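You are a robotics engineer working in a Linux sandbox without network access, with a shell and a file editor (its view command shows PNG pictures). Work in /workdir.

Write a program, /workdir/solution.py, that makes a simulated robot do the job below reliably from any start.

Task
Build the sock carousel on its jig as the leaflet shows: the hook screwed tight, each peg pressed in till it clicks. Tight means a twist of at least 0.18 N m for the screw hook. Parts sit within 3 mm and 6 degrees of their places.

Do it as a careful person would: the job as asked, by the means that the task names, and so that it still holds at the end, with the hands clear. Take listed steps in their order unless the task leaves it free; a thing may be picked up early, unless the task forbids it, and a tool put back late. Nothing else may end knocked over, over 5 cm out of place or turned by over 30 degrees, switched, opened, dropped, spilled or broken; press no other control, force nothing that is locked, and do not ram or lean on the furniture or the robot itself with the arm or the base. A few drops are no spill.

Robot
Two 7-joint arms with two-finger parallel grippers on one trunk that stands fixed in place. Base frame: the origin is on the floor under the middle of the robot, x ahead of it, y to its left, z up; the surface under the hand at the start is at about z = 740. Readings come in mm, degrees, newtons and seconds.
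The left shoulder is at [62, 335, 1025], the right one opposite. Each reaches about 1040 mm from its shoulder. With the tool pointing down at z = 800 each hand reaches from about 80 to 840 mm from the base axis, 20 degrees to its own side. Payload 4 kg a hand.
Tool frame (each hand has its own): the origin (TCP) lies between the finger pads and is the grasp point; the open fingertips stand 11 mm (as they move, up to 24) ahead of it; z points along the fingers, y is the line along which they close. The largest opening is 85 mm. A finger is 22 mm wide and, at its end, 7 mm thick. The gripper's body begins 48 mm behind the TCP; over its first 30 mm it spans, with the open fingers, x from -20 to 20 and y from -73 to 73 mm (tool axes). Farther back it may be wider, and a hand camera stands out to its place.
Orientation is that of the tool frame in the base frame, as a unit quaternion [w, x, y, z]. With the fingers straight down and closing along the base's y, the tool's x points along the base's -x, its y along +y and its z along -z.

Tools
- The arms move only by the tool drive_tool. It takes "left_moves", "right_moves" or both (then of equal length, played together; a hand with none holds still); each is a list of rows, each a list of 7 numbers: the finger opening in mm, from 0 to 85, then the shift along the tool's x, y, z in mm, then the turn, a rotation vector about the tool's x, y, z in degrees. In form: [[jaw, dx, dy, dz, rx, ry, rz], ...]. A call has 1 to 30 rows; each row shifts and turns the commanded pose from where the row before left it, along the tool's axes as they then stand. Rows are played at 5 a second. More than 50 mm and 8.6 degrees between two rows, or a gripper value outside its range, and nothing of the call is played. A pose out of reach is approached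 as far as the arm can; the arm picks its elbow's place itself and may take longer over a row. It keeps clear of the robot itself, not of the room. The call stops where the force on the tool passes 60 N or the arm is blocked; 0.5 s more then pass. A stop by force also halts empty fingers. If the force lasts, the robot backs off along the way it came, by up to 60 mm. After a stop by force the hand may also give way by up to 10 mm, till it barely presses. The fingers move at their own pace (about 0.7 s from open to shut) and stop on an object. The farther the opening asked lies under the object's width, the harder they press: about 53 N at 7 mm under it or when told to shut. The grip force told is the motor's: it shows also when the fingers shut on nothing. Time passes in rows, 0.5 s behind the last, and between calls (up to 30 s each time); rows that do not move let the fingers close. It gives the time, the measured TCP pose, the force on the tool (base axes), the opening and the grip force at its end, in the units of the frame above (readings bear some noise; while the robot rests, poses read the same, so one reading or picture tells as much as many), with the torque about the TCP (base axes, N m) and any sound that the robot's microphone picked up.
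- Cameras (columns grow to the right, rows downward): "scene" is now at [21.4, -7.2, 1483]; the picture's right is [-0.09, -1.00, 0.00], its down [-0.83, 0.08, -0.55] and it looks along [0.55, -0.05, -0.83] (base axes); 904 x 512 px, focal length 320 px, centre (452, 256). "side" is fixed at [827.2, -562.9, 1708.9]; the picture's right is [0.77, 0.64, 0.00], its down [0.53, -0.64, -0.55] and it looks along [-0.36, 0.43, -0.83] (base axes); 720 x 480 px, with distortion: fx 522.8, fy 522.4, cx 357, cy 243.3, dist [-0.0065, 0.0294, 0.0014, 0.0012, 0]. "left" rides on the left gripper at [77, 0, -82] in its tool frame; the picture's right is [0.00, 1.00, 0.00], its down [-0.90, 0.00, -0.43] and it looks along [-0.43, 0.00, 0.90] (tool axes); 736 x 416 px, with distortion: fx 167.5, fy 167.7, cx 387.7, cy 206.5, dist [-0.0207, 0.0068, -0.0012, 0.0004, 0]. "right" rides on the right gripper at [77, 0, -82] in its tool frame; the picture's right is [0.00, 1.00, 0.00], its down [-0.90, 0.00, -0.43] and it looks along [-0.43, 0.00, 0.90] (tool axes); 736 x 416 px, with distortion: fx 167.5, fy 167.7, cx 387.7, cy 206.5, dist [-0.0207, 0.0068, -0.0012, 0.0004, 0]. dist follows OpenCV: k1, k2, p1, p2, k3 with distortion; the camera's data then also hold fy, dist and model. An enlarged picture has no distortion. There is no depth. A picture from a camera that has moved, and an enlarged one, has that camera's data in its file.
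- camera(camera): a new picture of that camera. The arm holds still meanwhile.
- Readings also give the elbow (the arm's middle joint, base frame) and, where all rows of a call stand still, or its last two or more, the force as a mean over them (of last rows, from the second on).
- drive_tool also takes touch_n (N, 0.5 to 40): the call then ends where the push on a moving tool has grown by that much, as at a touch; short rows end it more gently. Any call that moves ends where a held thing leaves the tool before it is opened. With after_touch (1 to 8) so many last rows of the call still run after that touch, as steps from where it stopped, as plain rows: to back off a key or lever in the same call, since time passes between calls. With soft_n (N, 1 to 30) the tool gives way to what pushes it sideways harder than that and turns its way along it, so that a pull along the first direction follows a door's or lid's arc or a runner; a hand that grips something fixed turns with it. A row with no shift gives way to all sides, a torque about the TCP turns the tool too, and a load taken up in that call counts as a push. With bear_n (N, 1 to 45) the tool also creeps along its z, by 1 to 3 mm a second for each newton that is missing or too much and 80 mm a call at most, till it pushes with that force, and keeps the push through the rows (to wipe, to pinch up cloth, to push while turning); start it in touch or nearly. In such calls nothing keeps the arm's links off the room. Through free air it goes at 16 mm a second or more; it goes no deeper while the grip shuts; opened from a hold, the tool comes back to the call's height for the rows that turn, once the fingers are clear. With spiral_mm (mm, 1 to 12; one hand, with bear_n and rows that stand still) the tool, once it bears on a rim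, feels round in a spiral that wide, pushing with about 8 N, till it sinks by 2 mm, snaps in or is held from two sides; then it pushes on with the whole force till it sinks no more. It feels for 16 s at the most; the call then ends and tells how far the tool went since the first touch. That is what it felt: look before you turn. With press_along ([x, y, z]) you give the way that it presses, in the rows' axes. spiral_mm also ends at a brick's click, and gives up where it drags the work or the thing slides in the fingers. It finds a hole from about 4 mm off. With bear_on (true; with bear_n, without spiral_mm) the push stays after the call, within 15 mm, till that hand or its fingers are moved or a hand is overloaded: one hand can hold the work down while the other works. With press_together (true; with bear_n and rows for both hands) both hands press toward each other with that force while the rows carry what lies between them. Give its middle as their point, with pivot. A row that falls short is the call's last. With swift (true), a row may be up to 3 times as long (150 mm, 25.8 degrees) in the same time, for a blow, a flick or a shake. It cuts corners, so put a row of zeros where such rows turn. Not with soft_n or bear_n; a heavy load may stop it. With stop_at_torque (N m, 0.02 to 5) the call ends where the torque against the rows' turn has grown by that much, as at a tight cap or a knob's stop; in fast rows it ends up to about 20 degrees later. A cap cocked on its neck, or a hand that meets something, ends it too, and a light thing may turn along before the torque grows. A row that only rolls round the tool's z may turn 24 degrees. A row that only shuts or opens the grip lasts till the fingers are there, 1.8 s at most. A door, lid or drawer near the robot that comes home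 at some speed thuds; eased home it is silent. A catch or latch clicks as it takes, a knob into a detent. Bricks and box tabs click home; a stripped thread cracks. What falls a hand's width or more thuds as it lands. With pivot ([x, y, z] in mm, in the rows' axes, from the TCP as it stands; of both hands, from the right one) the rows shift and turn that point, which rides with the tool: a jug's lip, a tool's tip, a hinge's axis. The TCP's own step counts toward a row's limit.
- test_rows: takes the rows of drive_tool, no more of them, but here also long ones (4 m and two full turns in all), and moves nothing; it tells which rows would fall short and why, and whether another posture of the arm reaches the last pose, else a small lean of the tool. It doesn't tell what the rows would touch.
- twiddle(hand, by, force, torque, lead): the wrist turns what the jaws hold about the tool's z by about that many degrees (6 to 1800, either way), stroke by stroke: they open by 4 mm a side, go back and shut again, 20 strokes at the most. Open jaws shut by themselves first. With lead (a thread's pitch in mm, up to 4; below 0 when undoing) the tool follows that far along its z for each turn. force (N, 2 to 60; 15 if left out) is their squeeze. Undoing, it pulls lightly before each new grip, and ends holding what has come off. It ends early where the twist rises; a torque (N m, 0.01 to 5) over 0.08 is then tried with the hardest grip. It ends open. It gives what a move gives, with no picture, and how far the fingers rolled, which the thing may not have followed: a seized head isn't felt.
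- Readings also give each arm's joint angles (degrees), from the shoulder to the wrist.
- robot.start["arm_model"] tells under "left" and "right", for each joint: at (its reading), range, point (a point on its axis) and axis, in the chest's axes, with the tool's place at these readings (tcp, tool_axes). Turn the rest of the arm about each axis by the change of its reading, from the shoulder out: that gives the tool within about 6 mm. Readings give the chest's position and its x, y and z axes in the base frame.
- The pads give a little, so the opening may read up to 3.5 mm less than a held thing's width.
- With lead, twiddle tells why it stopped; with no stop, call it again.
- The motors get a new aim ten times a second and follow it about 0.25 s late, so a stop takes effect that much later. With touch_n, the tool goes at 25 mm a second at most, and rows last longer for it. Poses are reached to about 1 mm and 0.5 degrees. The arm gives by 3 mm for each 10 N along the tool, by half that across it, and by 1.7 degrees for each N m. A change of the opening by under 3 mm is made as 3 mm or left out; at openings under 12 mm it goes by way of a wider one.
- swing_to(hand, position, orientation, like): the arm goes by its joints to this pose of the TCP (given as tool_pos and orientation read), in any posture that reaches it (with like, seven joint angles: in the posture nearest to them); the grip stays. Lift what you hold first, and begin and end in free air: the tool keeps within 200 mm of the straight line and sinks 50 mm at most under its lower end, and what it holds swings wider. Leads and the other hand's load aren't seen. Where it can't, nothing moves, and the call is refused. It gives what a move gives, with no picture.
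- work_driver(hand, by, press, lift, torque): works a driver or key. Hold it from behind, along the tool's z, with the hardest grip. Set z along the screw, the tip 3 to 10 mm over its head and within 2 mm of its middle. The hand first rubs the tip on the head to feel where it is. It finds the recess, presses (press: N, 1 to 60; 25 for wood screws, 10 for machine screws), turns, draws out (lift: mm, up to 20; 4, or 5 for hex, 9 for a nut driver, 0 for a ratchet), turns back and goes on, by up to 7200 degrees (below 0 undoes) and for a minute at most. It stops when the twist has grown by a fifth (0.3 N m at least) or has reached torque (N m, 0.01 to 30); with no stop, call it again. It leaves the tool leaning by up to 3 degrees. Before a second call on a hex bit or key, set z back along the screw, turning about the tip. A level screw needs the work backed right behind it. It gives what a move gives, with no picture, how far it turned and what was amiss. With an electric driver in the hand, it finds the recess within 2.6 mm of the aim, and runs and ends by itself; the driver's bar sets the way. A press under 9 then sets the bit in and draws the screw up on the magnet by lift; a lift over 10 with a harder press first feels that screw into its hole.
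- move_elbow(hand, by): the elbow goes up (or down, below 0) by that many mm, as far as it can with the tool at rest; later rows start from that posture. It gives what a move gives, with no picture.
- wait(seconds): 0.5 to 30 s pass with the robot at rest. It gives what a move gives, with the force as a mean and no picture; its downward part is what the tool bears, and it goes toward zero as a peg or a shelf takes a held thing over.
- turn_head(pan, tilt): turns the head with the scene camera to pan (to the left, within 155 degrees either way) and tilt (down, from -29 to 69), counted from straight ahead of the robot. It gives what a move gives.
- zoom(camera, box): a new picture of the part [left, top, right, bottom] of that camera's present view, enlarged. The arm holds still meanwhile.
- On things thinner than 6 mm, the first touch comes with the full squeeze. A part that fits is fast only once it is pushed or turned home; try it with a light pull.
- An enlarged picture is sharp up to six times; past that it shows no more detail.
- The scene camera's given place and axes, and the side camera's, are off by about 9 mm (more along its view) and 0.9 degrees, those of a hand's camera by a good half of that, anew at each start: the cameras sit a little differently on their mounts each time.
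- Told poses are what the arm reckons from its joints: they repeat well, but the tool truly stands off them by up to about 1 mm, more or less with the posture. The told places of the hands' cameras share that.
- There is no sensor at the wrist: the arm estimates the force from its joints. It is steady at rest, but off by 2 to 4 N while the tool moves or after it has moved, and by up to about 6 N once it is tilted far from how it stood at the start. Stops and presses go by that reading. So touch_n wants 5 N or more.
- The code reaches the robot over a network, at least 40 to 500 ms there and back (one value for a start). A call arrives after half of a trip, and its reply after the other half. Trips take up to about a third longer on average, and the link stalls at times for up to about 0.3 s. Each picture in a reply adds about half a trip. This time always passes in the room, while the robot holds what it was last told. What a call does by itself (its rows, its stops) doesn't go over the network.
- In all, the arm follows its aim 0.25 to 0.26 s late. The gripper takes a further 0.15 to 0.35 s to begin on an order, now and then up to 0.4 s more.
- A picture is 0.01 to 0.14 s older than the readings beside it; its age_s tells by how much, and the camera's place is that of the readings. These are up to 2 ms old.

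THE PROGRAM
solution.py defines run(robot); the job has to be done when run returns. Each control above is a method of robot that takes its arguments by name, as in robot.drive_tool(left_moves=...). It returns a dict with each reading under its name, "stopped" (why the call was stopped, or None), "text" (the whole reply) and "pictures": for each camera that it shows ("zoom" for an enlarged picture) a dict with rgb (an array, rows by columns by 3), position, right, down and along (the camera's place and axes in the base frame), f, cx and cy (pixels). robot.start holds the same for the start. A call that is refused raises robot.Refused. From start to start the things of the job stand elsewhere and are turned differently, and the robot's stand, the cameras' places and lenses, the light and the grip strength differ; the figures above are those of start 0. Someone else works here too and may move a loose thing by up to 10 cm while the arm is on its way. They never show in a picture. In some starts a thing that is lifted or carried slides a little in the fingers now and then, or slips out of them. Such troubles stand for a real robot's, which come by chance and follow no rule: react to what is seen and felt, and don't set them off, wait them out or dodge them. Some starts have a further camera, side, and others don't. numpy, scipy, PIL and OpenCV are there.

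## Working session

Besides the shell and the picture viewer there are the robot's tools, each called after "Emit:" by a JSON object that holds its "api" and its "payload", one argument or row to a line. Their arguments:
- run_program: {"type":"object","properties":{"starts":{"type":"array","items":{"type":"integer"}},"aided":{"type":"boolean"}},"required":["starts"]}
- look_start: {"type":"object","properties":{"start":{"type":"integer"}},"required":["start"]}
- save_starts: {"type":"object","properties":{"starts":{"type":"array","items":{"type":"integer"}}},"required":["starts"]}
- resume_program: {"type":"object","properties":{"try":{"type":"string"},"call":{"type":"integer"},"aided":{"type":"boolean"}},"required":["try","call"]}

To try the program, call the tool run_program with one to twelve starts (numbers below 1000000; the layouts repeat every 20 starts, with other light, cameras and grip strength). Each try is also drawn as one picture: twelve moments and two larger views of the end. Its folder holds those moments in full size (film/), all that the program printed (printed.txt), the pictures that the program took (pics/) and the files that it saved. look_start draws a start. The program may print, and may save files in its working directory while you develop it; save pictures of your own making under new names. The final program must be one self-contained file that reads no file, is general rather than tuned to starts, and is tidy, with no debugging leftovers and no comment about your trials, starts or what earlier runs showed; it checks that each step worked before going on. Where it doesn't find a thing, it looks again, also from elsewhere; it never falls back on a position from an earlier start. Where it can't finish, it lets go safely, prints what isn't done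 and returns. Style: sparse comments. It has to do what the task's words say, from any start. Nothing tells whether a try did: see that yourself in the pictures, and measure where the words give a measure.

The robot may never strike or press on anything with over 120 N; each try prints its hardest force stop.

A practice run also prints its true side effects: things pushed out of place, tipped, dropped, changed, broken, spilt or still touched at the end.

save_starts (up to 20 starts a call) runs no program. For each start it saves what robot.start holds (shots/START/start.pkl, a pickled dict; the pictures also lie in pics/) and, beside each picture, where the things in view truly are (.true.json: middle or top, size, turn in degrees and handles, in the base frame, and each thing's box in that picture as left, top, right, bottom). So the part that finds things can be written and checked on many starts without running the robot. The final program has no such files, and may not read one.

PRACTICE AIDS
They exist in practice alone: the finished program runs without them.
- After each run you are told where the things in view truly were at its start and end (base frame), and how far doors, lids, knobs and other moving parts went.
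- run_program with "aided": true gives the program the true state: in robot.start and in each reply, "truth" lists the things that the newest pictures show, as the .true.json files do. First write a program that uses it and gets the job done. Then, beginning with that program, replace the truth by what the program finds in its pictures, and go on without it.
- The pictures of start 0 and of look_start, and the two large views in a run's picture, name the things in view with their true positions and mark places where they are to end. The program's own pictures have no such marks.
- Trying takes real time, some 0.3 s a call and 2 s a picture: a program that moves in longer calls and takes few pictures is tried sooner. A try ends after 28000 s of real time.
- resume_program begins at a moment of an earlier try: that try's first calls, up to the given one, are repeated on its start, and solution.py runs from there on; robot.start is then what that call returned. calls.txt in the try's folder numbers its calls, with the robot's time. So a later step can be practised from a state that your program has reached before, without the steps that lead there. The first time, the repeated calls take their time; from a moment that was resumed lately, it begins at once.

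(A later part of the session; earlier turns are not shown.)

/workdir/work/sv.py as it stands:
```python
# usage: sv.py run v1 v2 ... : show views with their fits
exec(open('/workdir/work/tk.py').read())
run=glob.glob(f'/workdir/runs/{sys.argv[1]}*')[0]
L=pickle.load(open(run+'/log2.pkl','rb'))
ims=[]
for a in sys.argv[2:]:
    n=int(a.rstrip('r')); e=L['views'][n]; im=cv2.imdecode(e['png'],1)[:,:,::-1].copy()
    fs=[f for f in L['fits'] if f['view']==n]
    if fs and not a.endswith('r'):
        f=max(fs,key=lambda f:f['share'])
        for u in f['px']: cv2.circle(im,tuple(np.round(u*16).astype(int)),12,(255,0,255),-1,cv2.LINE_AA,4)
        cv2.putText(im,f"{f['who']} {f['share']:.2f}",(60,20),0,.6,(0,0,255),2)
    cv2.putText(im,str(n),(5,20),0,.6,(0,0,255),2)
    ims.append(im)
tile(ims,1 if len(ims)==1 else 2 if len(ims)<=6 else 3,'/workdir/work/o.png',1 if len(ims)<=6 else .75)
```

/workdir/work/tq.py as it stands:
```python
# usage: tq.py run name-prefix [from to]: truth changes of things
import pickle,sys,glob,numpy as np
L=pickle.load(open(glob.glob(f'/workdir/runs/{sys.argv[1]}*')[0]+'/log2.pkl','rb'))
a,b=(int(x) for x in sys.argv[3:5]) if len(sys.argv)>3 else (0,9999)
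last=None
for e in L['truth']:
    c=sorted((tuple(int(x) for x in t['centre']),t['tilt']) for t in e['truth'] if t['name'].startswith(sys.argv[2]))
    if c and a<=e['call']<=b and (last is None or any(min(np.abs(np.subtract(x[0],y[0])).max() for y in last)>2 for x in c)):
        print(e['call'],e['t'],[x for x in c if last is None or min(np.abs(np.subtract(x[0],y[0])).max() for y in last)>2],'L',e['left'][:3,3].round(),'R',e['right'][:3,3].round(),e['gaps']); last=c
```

```bash
cd /workdir && awk '/^\[6[5-9][0-9]\]/{p=1} /^\[10[2-9][0-9]\]/{p=0} p' runs/033_start19/trace.txt | grep -v "twist\|^    v.* review" | cut -c1-220 | head -120
```

```text
[658] t930.9 grasp 
    v109 sight [ 1.02  1.33 -0.56] rv[0.   0.   0.42] 0.91 x 0.74
    v110 sight [-0.33  0.38 -0.21] rv[0.   0.   0.12] 0.98 x 0.71
    pick right yellow peg [ 496.  -277.2  837.9] gap 14.0 lean 0 posture [455.  42. -84.]
    v111 check_held [-0.81 -0.18  0.44] rv[-0.05 -0.1  -0.31] 0.92 x 0.43
[668] t946.9 insert right yellow peg#13 
      TRUTH [670] right yellow hanging peg in hand [-0.94  0.75 51.3 ] -> [ 16.09  -1.03 172.3 ] at [437.0, -176.0, 776.0] tilt 26 gap 0.0
      [670] t949.9 right [ 419.9 -174.4  948.2] F[0.1, 1.3, -0.3] gap 0 heard thud  stopped in row 11 (right hand): the held thing left the tool; the commanded pose is now the measured one
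Trying again: the yellow peg isn't in the right hand.
[677] t963.0 survey 
[691] t978.2 review 
    DDDDDDDDDDDff.f
  traces#0 yellow [[503.0, -183.0, 751.0]]
  study#1 yellow peg v123.. spot [ 503. -183.  751.] score 0.68 mid [ 495.54 -188.76  745.18] tilt 87 true ([494.0, -188.0, 746.0], 87) 14s
    [('yellow peg', 515, -177, 746, 87)] y missing []
[737] t1036.6 grasp 
    v130 sight [-1.53  0.99  1.28] rv[ 0.   0.  -0.4] 0.85 x 0.42
    v131 sight [-0.45  0.28  0.28] rv[0.   0.   0.11] 0.84 x 0.38
    pick left yellow peg [ 502.3 -182.9  769.1] gap 19.2 lean 9 posture [ 687.   71. -108.]
    v132 check_held [-0.03  0.24 -0.76] rv[-0.49  1.29 -0.45] 0.82 x 0.24
    v132 check_held [-0.03  0.24 -0.76] rv[-0.49  1.29 -0.45] 0.82 x 0.24
    v132 check_held [ 2.12  0.3  -1.58] rv[ 0.03  7.   -0.21] 0.71 x 0.20
    v132 check_held [-3.43  0.29  4.97] rv[0.24 1.93 0.11] 0.48 x 0.34
    v132 check_held [-0.04  0.25 -6.45] rv[-0.49  0.54 -0.37] 0.84 x 0.27
    v132 check_held [ 1.6   0.42 -3.64] rv[ 0.14  4.74 -0.21] 0.74 x 0.22
    v132 check_held [-3.59  0.56  0.5 ] rv[-0.15 -0.07 -0.67] 0.66 x 0.30
    v132 check_held [ 3.41  0.03 -1.73] rv[-0.62  7.33 -0.4 ] 0.75 x 0.21
    v132 check_held [ 0.48 -0.14 -4.34] rv[ 0.19  1.26 -1.96] 0.56 x 0.23
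    v132 check_held [ 1.29 -0.08 -3.33] rv[-0.75  1.04 -0.85] 0.75 x 0.18
    v132 check_held [ 3.5   0.07 -7.21] rv[-0.54  6.22 -0.27] 0.73 x 0.18
    v132 check_held [ 0.56 -0.27  4.26] rv[ 0.5   1.82 -0.95] 0.49 x 0.18
    v132 check_held [1.06 0.42 2.87] rv[-0.67  1.06 -0.94] 0.72 x 0.25
    v132 check_held [-1.43  0.55 -0.82] rv[-0.39 -4.81 -0.85] 0.62 x 0.29
    v132 check_held [-0.7   0.45  3.44] rv[-0.01  1.35 -0.06] 0.70 x 0.25
    v132 check_held [-0.12  0.64 -1.09] rv[-0.53 -0.37  0.66] 0.32 x 0.19
    v132 check_held [-1.11  0.16  5.25] rv[-0.4  -4.45  0.92] 0.47 x 0.35
    v132 check_held [-0.7   0.45 -2.48] rv[-0.08 -1.54 -0.04] 0.66 x 0.20
    v132 check_held [-0.45  0.51 -3.25] rv[-0.51 -2.13  0.76] 0.26 x 0.23
[748] t1072.5 pass_on left yellow peg#13
    v133 check_held [-0.18 -0.15 -1.06] rv[-0.15  1.11 -0.2 ] 0.80 x 0.19
    v133 check_held [-0.18 -0.15 -1.06] rv[-0.15  1.11 -0.2 ] 0.80 x 0.19
    v133 check_held [ 1.98 -0.11 -3.44] rv[ 0.13  6.97 -0.03] 0.71 x 0.24
    v133 check_held [-3.89 -0.27  4.07] rv[-0.09  1.27 -0.15] 0.60 x 0.33
    v133 check_held [-0.55 -0.01 -4.58] rv[-0.1   1.43 -0.23] 0.69 x 0.16
    v133 check_held [ 2.06 -0.   -3.44] rv[0.33 3.09 0.11] 0.66 x 0.22
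    v133 check_held [-1.09 -0.25  3.54] rv[-0.07 -2.12  0.65] 0.52 x 0.33
    v133 check_held [ 3.32 -0.22 -2.03] rv[-0.08  7.02 -0.07] 0.74 x 0.16
    v133 check_held [-0.13 -0.57 -4.  ] rv[ 0.63  0.07 -1.71] 0.46 x 0.28
    v133 check_held [ 1.42 -0.31 -4.49] rv[-0.01  0.71 -0.42] 0.74 x 0.16
    v133 check_held [ 3.49 -0.21 -8.37] rv[-0.09  5.84  0.03] 0.70 x 0.15
    v133 check_held [ 0.48 -0.61  2.14] rv[ 0.65  2.05 -1.25] 0.48 x 0.28
    v133 check_held [ 1.27 -0.09  1.82] rv[-0.34 -0.2  -0.31] 0.76 x 0.25
    v133 check_held [-1.1   0.23  2.24] rv[-0.12 -3.85 -0.63] 0.51 x 0.25
    v133 check_held [-0.68  0.13  2.09] rv[ 0.14  2.18 -0.2 ] 0.71 x 0.26
    v133 check_held [-0.08  0.3   1.06] rv[-0.33  0.62  1.08] 0.36 x 0.20
    v133 check_held [-0.59 -0.02  1.18] rv[-0.07 -2.06  0.61] 0.42 x 0.33
    v133 check_held [-1.47  0.18 -4.19] rv[ 0.26 -0.2  -0.11] 0.72 x 0.27
    v133 check_held [-0.65  0.09 -2.41] rv[-0.23 -2.44  1.08] 0.36 x 0.24
    v134 pass_on [-1.11 -0.9   0.77] rv[0.   0.01 0.14] 0.20 x 0.36
Trying again: the right hand can't take the yellow peg.
[765] t1111.2 survey 
[779] t1127.3 review 
    DDDDDDDDDDDff.f
    []  missing []
[800] t1148.2 pass_on left yellow peg#13
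    v146 check_held [ 0.65 -0.03  0.33] rv[-0.16 -1.02  0.13] 0.80 x 0.24
    v146 check_held [ 0.65 -0.03  0.33] rv[-0.16 -1.02  0.13] 0.80 x 0.24
    v146 check_held [ 1.97 -0.15 -9.91] rv[0.11 4.8  0.22] 0.85 x 0.17
    v146 check_held [-1.28  0.27  2.35] rv[-0.21 -6.29 -0.88] 0.63 x 0.28
    v146 check_held [ 0.09  0.09 -0.63] rv[-0.4   0.24 -0.16] 0.71 x 0.24
    v146 check_held [ 1.44 -0.19 -7.01] rv[-0.23  5.95  0.71] 0.74 x 0.17
    v146 check_held [-1.9   0.63  5.84] rv[-0.65 -3.38 -1.6 ] 0.61 x 0.31
    v146 check_held [ 3.11 -0.21 -1.86] rv[-0.21  5.9   0.07] 0.85 x 0.23
    v146 check_held [-0.07 -0.69 -0.02] rv[ 0.81 -0.02 -0.9 ] 0.56 x 0.13
    v146 check_held [ 0.96 -0.12  1.48] rv[-0.03 -2.44  0.15] 0.74 x 0.23
    v146 check_held [ 3.34 -0.18 -7.98] rv[-0.26  4.75  0.07] 0.81 x 0.23
    v146 check_held [-0.23 -0.82 -0.15] rv[ 0.69 -2.34 -0.68] 0.61 x 0.27
    v146 check_held [0.   0.15 0.86] rv[-0.04  0.44  0.02] 0.67 x 0.34
    v146 check_held [-2.06  0.27  5.03] rv[-0.55 -3.57 -0.52] 0.73 x 0.24
    v146 check_held [-0.74 -0.01 -7.2 ] rv[ 0.23 -0.98  0.47] 0.83 x 0.18
    v146 check_held [-1.15 -0.41  3.29] rv[ 0.31 -2.45 -1.76] 0.53 x 0.25
    v146 check_held [-1.98  0.27 -0.94] rv[-0.54 -4.68 -0.43] 0.74 x 0.22
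    v146 check_held [-0.17  0.29 -2.44] rv[-0.09  1.54 -0.04] 0.68 x 0.24
    v146 check_held [-0.67 -0.34  2.47] rv[ 0.32 -1.1  -1.88] 0.46 x 0.26
    v147 pass_on [-0.33  1.25 -0.04] rv[-0.46  0.14  0.18] 0.33 x 0.39
Trying again: the right hand can't take the yellow peg.
[818] t1185.9 survey 
[832] t1201.5 review 
    DDDDDDDDDDDff.f
    []  missing []
[853] t1221.1 pass_on left yellow peg#13
    v159 check_held [ 0.42 -0.1  -1.3 ] rv[-0.06  0.75 -0.2 ] 0.89 x 0.23
    v159 check_held [ 0.42 -0.1  -1.3 ] rv[-0.06  0.75 -0.2 ] 0.89 x 0.23
    v159 check_held [ 2.7  -0.16 -9.32] rv[ 0.1   4.32 -0.02] 0.83 x 0.14
    v159 check_held [-2.41 -0.22  2.59] rv[0.46 0.11 0.13] 0.67 x 0.38
    v159 check_held [ 1.69  0.19 -1.09] rv[-0.1  -1.07 -0.31] 0.72 x 0.25
    v159 check_held [ 2.52  0.01 -4.65] rv[-0.18  7.21  0.06] 0.76 x 0.21
    v159 check_held [-0.96 -0.01  3.91] rv[ 0.07 -2.66  0.14] 0.61 x 0.45
    v159 check_held [ 1.75 -0.12 -3.37] rv[-0.08  8.37 -0.37] 0.69 x 0.30
    v159 check_held [-1.01 -0.64  1.97] rv[ 0.69 -1.8  -2.22] 0.54 x 0.16
    v159 check_held [ 1.53 -0.16 -0.57] rv[ 0.26 -0.89  0.16] 0.67 x 0.25
    v159 check_held [ 1.36 -0.1  -9.53] rv[-0.08  7.93 -0.12] 0.62 x 0.29
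    v159 check_held [-1.03 -0.74  0.99] rv[ 0.65 -1.14 -1.33] 0.55 x 0.17
    v159 check_held [1.85 0.24 1.66] rv[-0.07 -1.31 -0.33] 0.65 x 0.29
    v159 check_held [-2.69 -0.19  2.73] rv[ 0.09 -0.65  0.32] 0.66 x 0.33
    v159 check_held [-0.24 -0.03 -1.02] rv[-0.12  1.13 -0.12] 0.76 x 0.19
    v159 check_held [-0.87  0.18 -1.94] rv[-0.13  3.3   0.7 ] 0.50 x 0.37
    v159 check_held [-1.07  0.04  3.46] rv[-0.17 -2.89  0.45] 0.53 x 0.28
    v159 check_held [ 0.34 -0.02 -2.58] rv[-0.06  1.31  0.64] 0.73 x 0.23
    v159 check_held [-0.71 -0.67  1.87] rv[ 0.65 -0.63 -0.14] 0.42 x 0.30
    v160 pass_on [ 0.22 -0.03 -0.16] rv[ 0.67 -0.11 -0.15] 0.60 x 0.33
Trying again: the right hand can't take the yellow peg.
[874] t1264.1 survey 
      TRUTH [876] left yellow hanging peg in hand [ 5.1  -0.21 24.42] -> [  9.61 -20.15 277.36] at [437.0, 402.0, 758.0] tilt 67 gap 0.0
      [876] t1265.3 left [ 443.1  379.8 1035.3] F[-0.4, 1.1, 1.6] gap 0 heard thud  stopped in row 3 (left hand): the held thing left the tool; the commanded pose is now the measured one
Trying again: the yellow peg isn't in the left hand.
[881] t1271.9 survey 
[895] t1285.2 review 
    DDDDDDDDDDDff.f
  traces#2 yellow [[443.0, 418.0, 747.0]]
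```

```bash
cd /workdir && python work/tq.py 033_start19 "yellow" 660 1100
```

```text
660 935.5 [((363, 101, 812), 0), ((495, -277, 787), 0), ((563, -101, 812), 0), ((565, 101, 812), 0)] L [ 429.  480. 1020.] R [430. -89. 971.] (0.0, 36.8)
667 946.9 [((495, -277, 873), 0)] L [ 429.  480. 1020.] R [ 496. -278.  924.] (0.0, 14.0)
670 949.9 [((437, -176, 776), 26)] L [ 429.  480. 1020.] R [ 420. -174.  948.] (0.0, 0.0)
671 950.9 [((494, -188, 746), 87)] L [ 429.  480. 1020.] R [ 420. -174.  948.] (0.0, 0.0)
747 1072.5 [((494, -188, 831), 87)] L [ 501. -183.  854.] R [ 431. -480. 1020.] (19.2, 85.3)
750 1080.5 [((447, 39, 970), 75)] L [448.  51. 992.] R [ 431. -480. 1020.] (19.2, 85.3)
751 1085.8 [((390, 260, 823), 45)] L [399. 271. 844.] R [ 431. -480. 1020.] (19.2, 85.3)
760 1100.3 [((391, 260, 863), 45)] L [400. 271. 883.] R [451. 140. 956.] (19.2, 36.4)
765 1111.2 [((435, 483, 995), 78)] L [ 430.  479. 1020.] R [ 429. -480. 1020.] (19.2, 84.8)
767 1114.8 [((479, 87, 1056), 78)] L [ 478.   81. 1081.] R [ 429. -480. 1020.] (19.2, 84.8)
770 1117.2 [((479, 385, 1055), 78)] L [ 479.  380. 1080.] R [ 429. -480. 1020.] (19.2, 84.8)
773 1120.5 [((435, 482, 996), 78)] L [ 430.  479. 1020.] R [ 429. -480. 1020.] (19.2, 84.8)
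804 1161.6 [((403, 264, 870), 32)] L [403. 278. 891.] R [ 430. -480. 1019.] (19.2, 84.8)
813 1175.6 [((403, 264, 909), 32)] L [403. 278. 930.] R [402. 122. 996.] (19.2, 36.0)
818 1185.9 [((434, 482, 994), 78)] L [ 429.  479. 1018.] R [ 428. -480. 1021.] (19.2, 85.3)
820 1189.4 [((482, 88, 1055), 78)] L [ 482.   82. 1080.] R [ 428. -479. 1020.] (19.2, 85.3)
823 1192.6 [((481, 385, 1056), 78)] L [ 481.  379. 1080.] R [ 428. -479. 1020.] (19.2, 85.3)
826 1195.4 [((434, 483, 996), 78)] L [ 430.  480. 1020.] R [ 428. -479. 1020.] (19.2, 85.3)
857 1234.7 [((392, 264, 871), 37)] L [400. 279. 890.] R [ 430. -479. 1021.] (19.2, 85.3)
864 1246.1 [((391, 266, 868), 40)] L [399. 280. 886.] R [409. 223. 906.] (19.2, 0.0)
865 1247.5 [((392, 263, 872), 39)] L [400. 278. 890.] R [405. 225. 899.] (19.2, 36.0)
869 1255.1 [((392, 264, 912), 39)] L [401. 278. 930.] R [424. 170. 940.] (19.2, 36.0)
874 1264.1 [((435, 483, 996), 81)] L [ 430.  480. 1020.] R [ 428. -480. 1023.] (19.2, 85.3)
876 1265.3 [((437, 402, 758), 67)] L [ 443.  380. 1035.] R [ 428. -480. 1023.] (0.0, 85.3)
877 1266.3 [((424, 393, 746), 87)] L [ 443.  380. 1035.] R [ 428. -480. 1023.] (0.0, 85.3)
947 1363.1 [((424, 393, 832), 87)] L [422. 389. 854.] R [ 429. -480. 1020.] (19.2, 85.3)
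950 1371.8 [((413, -238, 866), 46)] L [ 411. -226.  884.] R [ 429. -480. 1020.] (19.2, 85.3)
959 1384.5 [((412, -238, 905), 46)] L [ 411. -226.  924.] R [ 400. -370. 1005.] (19.2, 36.4)
964 1393.0 [((434, 484, 997), 88)] L [ 430.  481. 1019.] R [ 430. -480. 1020.] (19.2, 85.3)
966 1395.7 [((480, 84, 1056), 87)] L [ 480.   79. 1082.] R [ 430. -480. 1020.] (19.2, 85.3)
969 1398.9 [((480, 385, 1054), 87)] L [ 480.  380. 1080.] R [ 430. -480. 1020.] (19.2, 85.3)
972 1401.4 [((433, 482, 993), 87)] L [ 429.  480. 1019.] R [ 430. -480. 1020.] (19.2, 85.3)
1003 1442.8 [((627, -221, 763), 107)] L [409. -50. 991.] R [ 429. -481. 1020.] (0.0, 85.3)
1004 1443.8 [((668, -239, 746), 87)] L [409. -50. 991.] R [ 429. -480. 1020.] (0.0, 85.3)
1077 1555.9 [((668, -239, 832), 87)] L [ 427.  480. 1022.] R [ 666. -235.  855.] (85.3, 19.2)
1080 1560.0 [((404, -261, 862), 48)] L [ 427.  480. 1022.] R [ 403. -273.  885.] (85.3, 19.2)
1094 1583.8 [((362, -101, 887), 0)] L [ 363. -100.  933.] R [ 430. -480. 1020.] (14.0, 40.7)
1098 1586.4 [((362, -101, 874), 0)] L [ 363. -100.  920.] R [ 430. -480. 1020.] (14.0, 40.7)
1100 1595.0 [((363, -102, 812), 0)] L [ 364. -101.  858.] R [ 430. -480. 1020.] (14.0, 40.7)
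```

```bash
cd /workdir && python work/sv.py 033_start19 130 132 133 134 147 160
```

```text
(no output)
```

View /workdir/work/o.png

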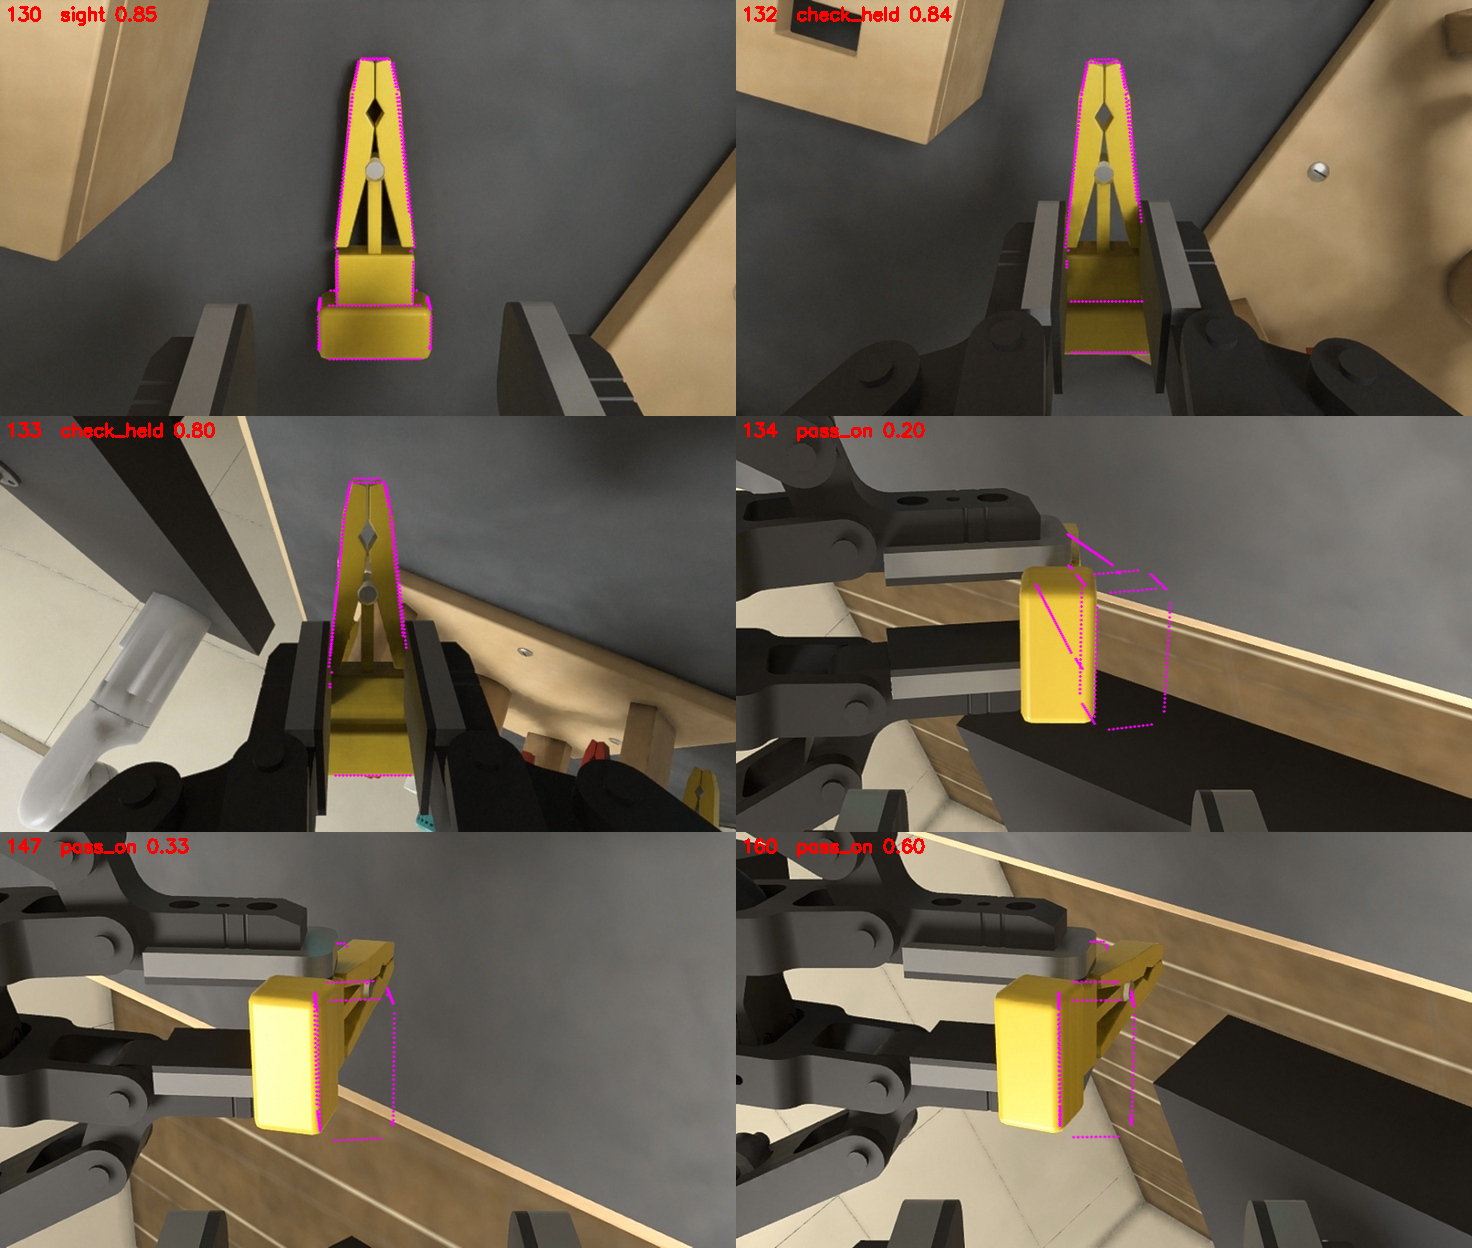

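```bash
cd /workdir && awk '/^\[48[0-9]\]/{p=1} /^\[8[4-9][0-9]\]/{p=0} p' runs/033_start21/trace.txt | grep -v "twist\|^    v.* review\|check_held" | cut -c1-220 | head -70; python work/tq.py 033_start21 "yellow" 480 730 | cut -c1-200
```

```text
[483] t823.6 insert right yellow peg#11 
SABOTAGE yellow peg row 2/19 from [ 556.5 -352.9  923.6]
      TRUTH [485] right yellow hanging peg in hand [ 0.56 -0.66 50.6 ] -> [-210.19  219.13  150.03] at [530.0, -204.0, 787.0] tilt 0 gap 38.8
Trying again: the yellow peg isn't in the right hand.
[493] t844.6 survey 
[507] t861.0 review 
    DDDDDDDDDDD....
    [] yyyyy missing []
[530] t888.2 grasp 
    v105 sight [ 0.03 -1.25 -0.57] rv[0.   0.   0.41] 0.93 x 0.75
    v106 sight [-0.37 -0.39 -0.13] rv[0.   0.   0.06] 0.96 x 0.68
    pick right yellow peg [ 496.8 -364.6  838.3] gap 13.9 lean 0 posture [453.  42. -76.]
[541] t909.8 insert right yellow peg#11 
    v109 locate [0.03 0.33 0.  ] rv[-0.    0.    0.54] 0.91 x 0.76
    miss [-0.06  0.    1.84] F [-3.2 -1.6  3.9] posture [647.  70.   2.]
    v110 inspect [-0.36 -0.17  1.45] rv[-1.3  -0.17  0.66] 0.95 x 0.89
[551] t928.4 grasp 
    v111 sight [-2.73  0.78  0.  ] rv[ 0.    0.   -0.62] 0.48 x 0.37
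Trying again: the yellow peg isn't where it was.
[560] t945.1 survey 
[574] t961.2 review 
    DDDDDDDDDDDf...
    [] yyy missing []
[597] t987.5 grasp 
    v123 sight [-3.29 -0.01  0.07] rv[0.   0.   1.87] 0.63 x 0.56
Trying again: the fingers met something on the way to the yellow peg.
[610] t1017.3 survey 
[624] t1035.3 review 
    DDDDDDDDDDDf...
  traces#0 yellow [[501.0, -304.0, 822.0]]
  study#1 yellow peg v135.. spot [ 501. -304.  822.] score 0.62 mid [ 513.36 -303.46  814.57] tilt 88 true ([514.0, -303.0, 816.0], 87) 16s
    [('yellow peg', 491, -306, 816, 88)] yyy missing []
[670] t1103.2 grasp 
    v142 sight [-1.2  -1.08 -0.56] rv[0.   0.   0.32] 0.95 x 0.75
    v143 sight [-0.13 -0.07 -0.26] rv[0.   0.   0.22] 0.94 x 0.67
    pick right yellow peg [ 539.  -254.5  838.9] gap 13.9 lean 0 posture [499.  47. -89.]
[679] t1134.0 insert right yellow peg#14 
    v146 locate [-0.53  2.52  0.  ] rv[ 0.   -0.    0.35] 0.96 x 0.78
    miss [-0.29 -0.24  1.38] F [-2.3  1.1  5.3] posture [532.  54. 110.]
    v147 inspect [0.37 0.06 1.62] rv[-1.77  1.2   2.17] 0.96 x 0.83
[690] t1157.1 grasp 
    v148 sight [-1.72 -0.79 -0.54] rv[0.   0.   0.42] 0.92 x 0.82
    v149 sight [-0.12 -0.41 -0.28] rv[0.   0.   0.19] 0.96 x 0.66
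    pick right yellow peg [ 529.4 -205.2  838.3] gap 13.9 lean 0 posture [501.  48. -96.]
[699] t1173.2 insert right yellow peg#12 
    v152 locate [-1.51  1.03  0.  ] rv[-0.    0.   -0.03] 0.94 x 0.84
    miss [ 0.39 -0.25  1.55] F [-0.9 -0.6  7.1] posture [ 525.   53. -103.]
    v153 inspect [-0.18 -0.74  1.35] rv[-1.65  0.82  2.26] 0.92 x 0.73
[711] t1195.2 grasp 
    v154 sight [ 0.46 -0.96  0.8 ] rv[0.   0.   0.04] 0.93 x 0.36
    v155 sight [-0.32 -0.37 -0.03] rv[ 0.    0.   -0.04] 0.90 x 0.30
    pick right yellow peg [ 509.1 -305.9  837.8] gap 19.0 lean 1 posture [465.  44.   4.]
[720] t1210.7 pass_on right yellow peg#13
    v158 pass_on [-0.28  0.05  0.09] rv[-0.01  0.07  0.  ] 0.10 x 0.45
Trying again: the left hand can't take the yellow peg.
[736] t1242.4 survey 
[750] t1258.3 review 
    DDDDDDDDDDDff.f
    []  missing []
[773] t1285.2 pass_on right yellow peg#13
    v171 pass_on [-0.61 -0.48  0.21] rv[-0.    0.12 -0.03] 0.22 x 0.55
      TRUTH [782] right yellow hanging peg in hand [ 4.53 -0.35 21.71] -> [ 4.58  1.25 23.22] at [392.0, -265.0, 880.0] tilt 39 gap 19.0
Trying again: the left hand can't take the yellow peg.
[791] t1323.9 survey 
[805] t1340.5 review 
    DDDDDDDDDDDff.f
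    []  missing []
[828] t1366.2 pass_on right yellow peg#13
    v184 pass_on [ 0.14 -0.26 -0.03] rv[-0.04  0.22 -0.04] 0.19 x 0.40
Trying again: the left hand can't take the yellow peg.
481 821.7 [((498, -363, 787), 0), ((530, -204, 787), 0), ((539, -253, 787), 0), ((556, -352, 787), 0)] L [ 433.  479. 1020.] R [ 556. -352.  838.] (0.0, 13.9)
482 823.6 [((557, -353, 873), 0)] L [ 433.  479. 1020.] R [ 556. -353.  924.] (0.0, 13.9)
485 829.0 [((514, -303, 816), 87)] L [ 433.  479. 1020.] R [515. 100. 937.] (0.0, 38.8)
540 909.8 [((497, -362, 873), 0)] L [ 430.  480. 1021.] R [ 497. -364.  924.] (85.3, 13.9)
543 915.2 [((515, 100, 884), 0)] L [ 429.  480. 1021.] R [515. 100. 935.] (85.3, 13.9)
547 918.6 [((514, 101, 872), 0)] L [ 430.  480. 1021.] R [515. 101. 923.] (85.3, 13.9)
548 925.1 [((514, 101, 812), 0)] L [ 429.  480. 1021.] R [514. 101. 863.] (85.3, 13.9)
678 1134.0 [((539, -254, 873), 0)] L [ 432.  480. 1020.] R [ 539. -254.  925.] (85.3, 13.9)
681 1141.6 [((512, -101, 886), 0)] L [ 432.  480. 1020.] R [ 512. -102.  937.] (85.3, 13.9)
685 1145.0 [((515, -100, 874), 1)] L [ 432.  480. 1020.] R [ 515. -101.  925.] (85.3, 13.9)
687 1154.0 [((515, -100, 812), 0)] L [ 431.  480. 1020.] R [ 515. -100.  864.] (85.3, 13.9)
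698 1173.2 [((530, -204, 873), 0)] L [ 432.  480. 1020.] R [ 530. -205.  924.] (85.3, 13.9)
701 1177.9 [((312, 101, 885), 0)] L [ 432.  480. 1020.] R [313. 101. 936.] (85.3, 13.9)
705 1181.4 [((314, 100, 874), 0)] L [ 432.  480. 1020.] R [314. 100. 925.] (85.3, 13.9)
708 1192.6 [((314, 100, 812), 0)] L [ 431.  480. 1020.] R [314.  99. 864.] (85.3, 13.9)
719 1210.7 [((513, -304, 903), 87)] L [ 431.  480. 1020.] R [ 509. -305.  925.] (85.3, 19.0)
722 1216.3 [((400, -262, 871), 37)] L [ 432.  480. 1020.] R [ 400. -277.  889.] (85.3, 19.0)
```

```bash
cd /workdir && awk '/^\[46[0-9]\]/{p=1} /^\[65[0-9]\]/{p=0} p' runs/033_start23/trace.txt | grep -v "twist\|^    v.* review\|check_held" | cut -c1-220 | head -40; grep -B6 -A3 "can't get there" runs/033_start23/trace.txt | cut -c1-330
```

```text
[466] t866.9 insert right red peg#8 
SABOTAGE red peg row 1/12 from [ 439.6 -250.8  923.5]
      TRUTH [468] right red hanging peg in hand [ 1.41 -0.48 50.49] -> [ 91.74 -89.92 125.84] at [477.0, 114.0, 812.0] tilt 0 gap 39.7
Trying again: the red peg isn't in the right hand.
[475] t887.8 survey 
[489] t906.4 review 
    DDDDDDDf.......
  traces#0 red [[377.0, -318.0, 763.0]]
  study#1 red peg v111.. spot [ 377. -318.  763.] score 0.75 mid [ 373.34 -317.22  744.89] tilt 87 true ([374.0, -317.0, 746.0], 87) 10s
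    [('red peg', 380, -339, 746, 87)] yyyryrr missing []
[535] t978.0 grasp 
    v118 sight [-0.01 -0.63 -0.4 ] rv[0.   0.   0.39] 0.90 x 0.77
    v119 sight [-0.04  1.77 -1.54] rv[ 0.    0.   -0.79] 1.00 x 0.90
    pick right red peg [ 437.9 -202.4  839.5] gap 13.9 lean 0 posture [ 417.   38. -108.]
[544] t1006.2 insert right red peg#8 
    v122 locate [-1.2  -0.93 -0.  ] rv[-0.    0.   -0.21] 0.95 x 0.89
    miss [-0.36  0.79  0.91] F [-0.6  0.2  6.2] posture [554.  57. -99.]
    v123 inspect [ 0.61 -0.28  0.89] rv[-1.83  0.25  3.19] 0.92 x 0.53
[558] t1035.7 grasp 
    v124 sight [ 0.13  0.31 -0.67] rv[ 0.    0.   -0.52] 0.93 x 0.94
    v125 sight [-0.21 -1.89 -1.81] rv[0.   0.   0.78] 0.89 x 0.88
    pick right red peg [ 436.9 -151.9  838.2] gap 13.9 lean 1 posture [435.  40.  64.]
[567] t1052.5 insert right red peg#10 
    v128 locate [0.5  0.18 0.  ] rv[ 0.   -0.    0.51] 0.88 x 0.90
      [575] t1072.5 right [477.9 -14.  863.9] F[0.2, 1.3, 1.7] gap 14 heard None  touch
    miss [-0.47  0.67  0.74] F [0.2 1.3 1.7] posture [547.  56. -81.]
    v129 inspect [-0.15  0.78  0.59] rv[ 0.04 -0.28  0.26] 0.91 x 0.50
[578] t1075.9 grasp 
Trying again: no red peg is seen where a hand can get at it.
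[584] t1090.3 survey 
[598] t1111.7 review 
    DDDDDDDff.f....
  traces#2 red [[378.0, -320.0, 765.0]]
  study#3 red peg v141.. spot [ 378. -320.  765.] score 0.77 mid [ 373.29 -317.19  744.79] tilt 87 true ([374.0, -317.0, 746.0], 87) 15s
    [('red peg', 380, -339, 746, 87)] yyyyr missing []
[644] t1188.8 grasp 
Trying again: no red peg is seen where a hand can get at it.
[649] t1214.8 survey 
[663] t1233.4 review 
    DDDDDDDff.f....
    v50 sight [0.13 0.9  0.  ] rv[0.   0.   0.03] 0.71 x 0.59
    v51 sight [ 0.83 -0.03  0.  ] rv[ 0.    0.   -0.09] 0.86 x 0.98
    v51 sight [ 0.9  -0.02  0.  ] rv[ 0.    0.   -0.06] 0.60 x 0.59
    pick left arm [495.6 202.1 769.5] gap 20.0 lean 17 posture [368.   6. -18.]
    v52 check_held [ 0.42  0.02 -1.05] rv[0.05 0.11 0.37] 0.91 x 0.88
[193] t326.3 insert left arm#4 
Trying again: the left hand can't get there that way.
[199] t338.7 insert left arm#4 
    v53 check_held [0.07 0.03 0.06] rv[-0.   -0.19 -0.18] 0.89 x 0.87
    miss [ 0.81 -0.47 -0.04] F [-1.  -0.6  4.4] posture [432.  23.  -8.]
```

```bash
cd /workdir && awk '/^\[5[3-9][0-9]\]/{p=1} /^\[6[0-9][0-9]\]/{p=0} p' runs/033_start16/trace.txt | grep -v "twist\|^    v.* review" | cut -c1-200 | head -70
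```

```text
[540] t780.0 grasp 
    v104 sight [ 0.12  0.61 -0.25] rv[0.   0.   0.26] 0.94 x 0.84
    v105 sight [-0.12  0.2  -1.07] rv[ 0.    0.   -0.25] 0.91 x 0.83
    pick right yellow peg [ 552.8 -368.9  840. ] gap 13.9 lean 17 posture [ 502.   50. -104.]
    v106 check_held [-0.78 -0.1   0.7 ] rv[ 0.04  1.04 -0.23] 0.99 x 0.36
[551] t796.0 insert right yellow peg#11 
    v107 check_held [-0.16  0.1   0.28] rv[ 0.03 -0.07  0.31] 0.85 x 0.22
    v107 check_held [-0.16  0.1   0.28] rv[ 0.03 -0.07  0.31] 0.85 x 0.22
    v107 check_held [ 0.86 -0.17  8.9 ] rv[ 0.09 -1.55  0.46] 0.92 x 0.70
    v107 check_held [-0.12 -0.32  1.  ] rv[-0.19 -4.69  1.  ] 0.64 x 0.49
    v107 check_held [-0.57 -0.18 -2.38] rv[0.   3.51 1.1 ] 0.69 x 0.66
    v107 check_held [-0.69 -0.31  2.24] rv[-0.07 -2.02  0.18] 0.95 x 0.70
    v107 check_held [-0.02 -0.24  0.04] rv[0.1  0.08 1.05] 0.58 x 0.46
    v107 check_held [-0.19  0.12 -1.65] rv[-0.73  1.05 -0.47] 0.52 x 0.15
    v107 check_held [ 0.49 -0.35  0.12] rv[ 0.04  2.   -0.09] 0.81 x 0.31
    v107 check_held [1.34 0.18 0.51] rv[ 0.33 -1.06  0.53] 0.67 x 0.28
    v107 check_held [ 0.44 -0.35  2.15] rv[-0.24  0.82  0.23] 0.68 x 0.69
    v107 check_held [-0.58 -0.31 -2.27] rv[-0.02 -2.08 -0.03] 0.74 x 0.33
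    v107 check_held [-0.01 -0.07 -0.48] rv[ 0.11 -1.98  0.72] 0.66 x 0.50
    v107 check_held [ 0.    0.09 -0.62] rv[0.29 0.57 0.34] 0.57 x 0.36
    v107 check_held [ 0.86  0.09 -2.41] rv[-0.13  0.14  0.13] 0.98 x 0.24
    v107 check_held [ 0.26 -0.06  1.47] rv[-0.05  0.97 -0.77] 0.59 x 0.37
    v107 check_held [-0.19  0.07 -0.52] rv[-0.16 -1.43 -0.21] 0.64 x 0.36
    v107 check_held [0.01 0.14 0.23] rv[-0.15  0.94  0.11] 0.59 x 0.31
    v107 check_held [-0.46 -0.04 -2.5 ] rv[-0.15  1.25 -0.73] 0.61 x 0.33
    v108 locate [-0.26 -0.56  0.  ] rv[0.   0.   0.89] 0.88 x 0.87
      TRUTH [556] right yellow hanging peg in hand [-9.15  0.92 52.57] -> [-9.04 -1.64 52.77] at [619.0, 158.0, 897.0] tilt 15 gap 13.9
      [562] t818.1 right [606.3 143.3 919.8] F[-0.5, 0.1, 0.3] gap 14 heard None  touch
    v109 check_held [ 0.4   0.14 -0.62] rv[-0.06  0.34  0.55] 0.98 x 0.64
    v110 locate [ 0.66 -0.94  0.  ] rv[-0.    0.    0.46] 0.84 x 0.41
      [568] t825.5 right [608.3 143.7 920.2] F[-0.3, 0.3, 2.8] gap 14 heard None  touch
    v111 check_held [ 0.4   0.01 -0.59] rv[0.01 0.18 0.09] 1.00 x 0.66
    v112 locate [ 0.93 -0.59  0.  ] rv[-0.    0.    0.45] 0.79 x 0.28
      [578] t841.7 right [609.  143.6 920.1] F[1.3, 1.0, 2.5] gap 14 heard None  touch
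    v113 check_held [ 0.11  0.02 -0.06] rv[ 0.02 -0.13  0.02] 1.00 x 0.66
    v114 locate [ 0.89 -0.72  0.  ] rv[ 0.    0.   -0.06] 0.88 x 0.35
      [586] t853.2 right [607.7 144.2 920. ] F[-1.8, 2.7, 2.6] gap 14 heard None  touch
    v115 check_held [ 0.09 -0.01 -0.05] rv[ 0.02 -0.07 -0.06] 1.00 x 0.68
    v116 locate [ 1.2  -0.79  0.  ] rv[-0.    0.    0.64] 0.83 x 0.48
      [592] t860.2 right [607.3 144.  920. ] F[-1.3, -0.3, 2.4] gap 14 heard None  touch
    v117 check_held [ 0.07  0.02 -0.03] rv[ 0.01 -0.07  0.02] 1.00 x 0.68
    v118 locate [ 0.51 -0.92 -0.  ] rv[0.   0.   0.87] 0.86 x 0.39
      [601] t874.2 right [607.5 144.5 920.2] F[-0.4, -0.3, 2.9] gap 14 heard None  touch
Trying again: the yellow peg doesn't go in.
```

```bash
cd /workdir && python work/sv.py 033_start16 106 107 107r 109 110 110r
```

```text
(no output)
```

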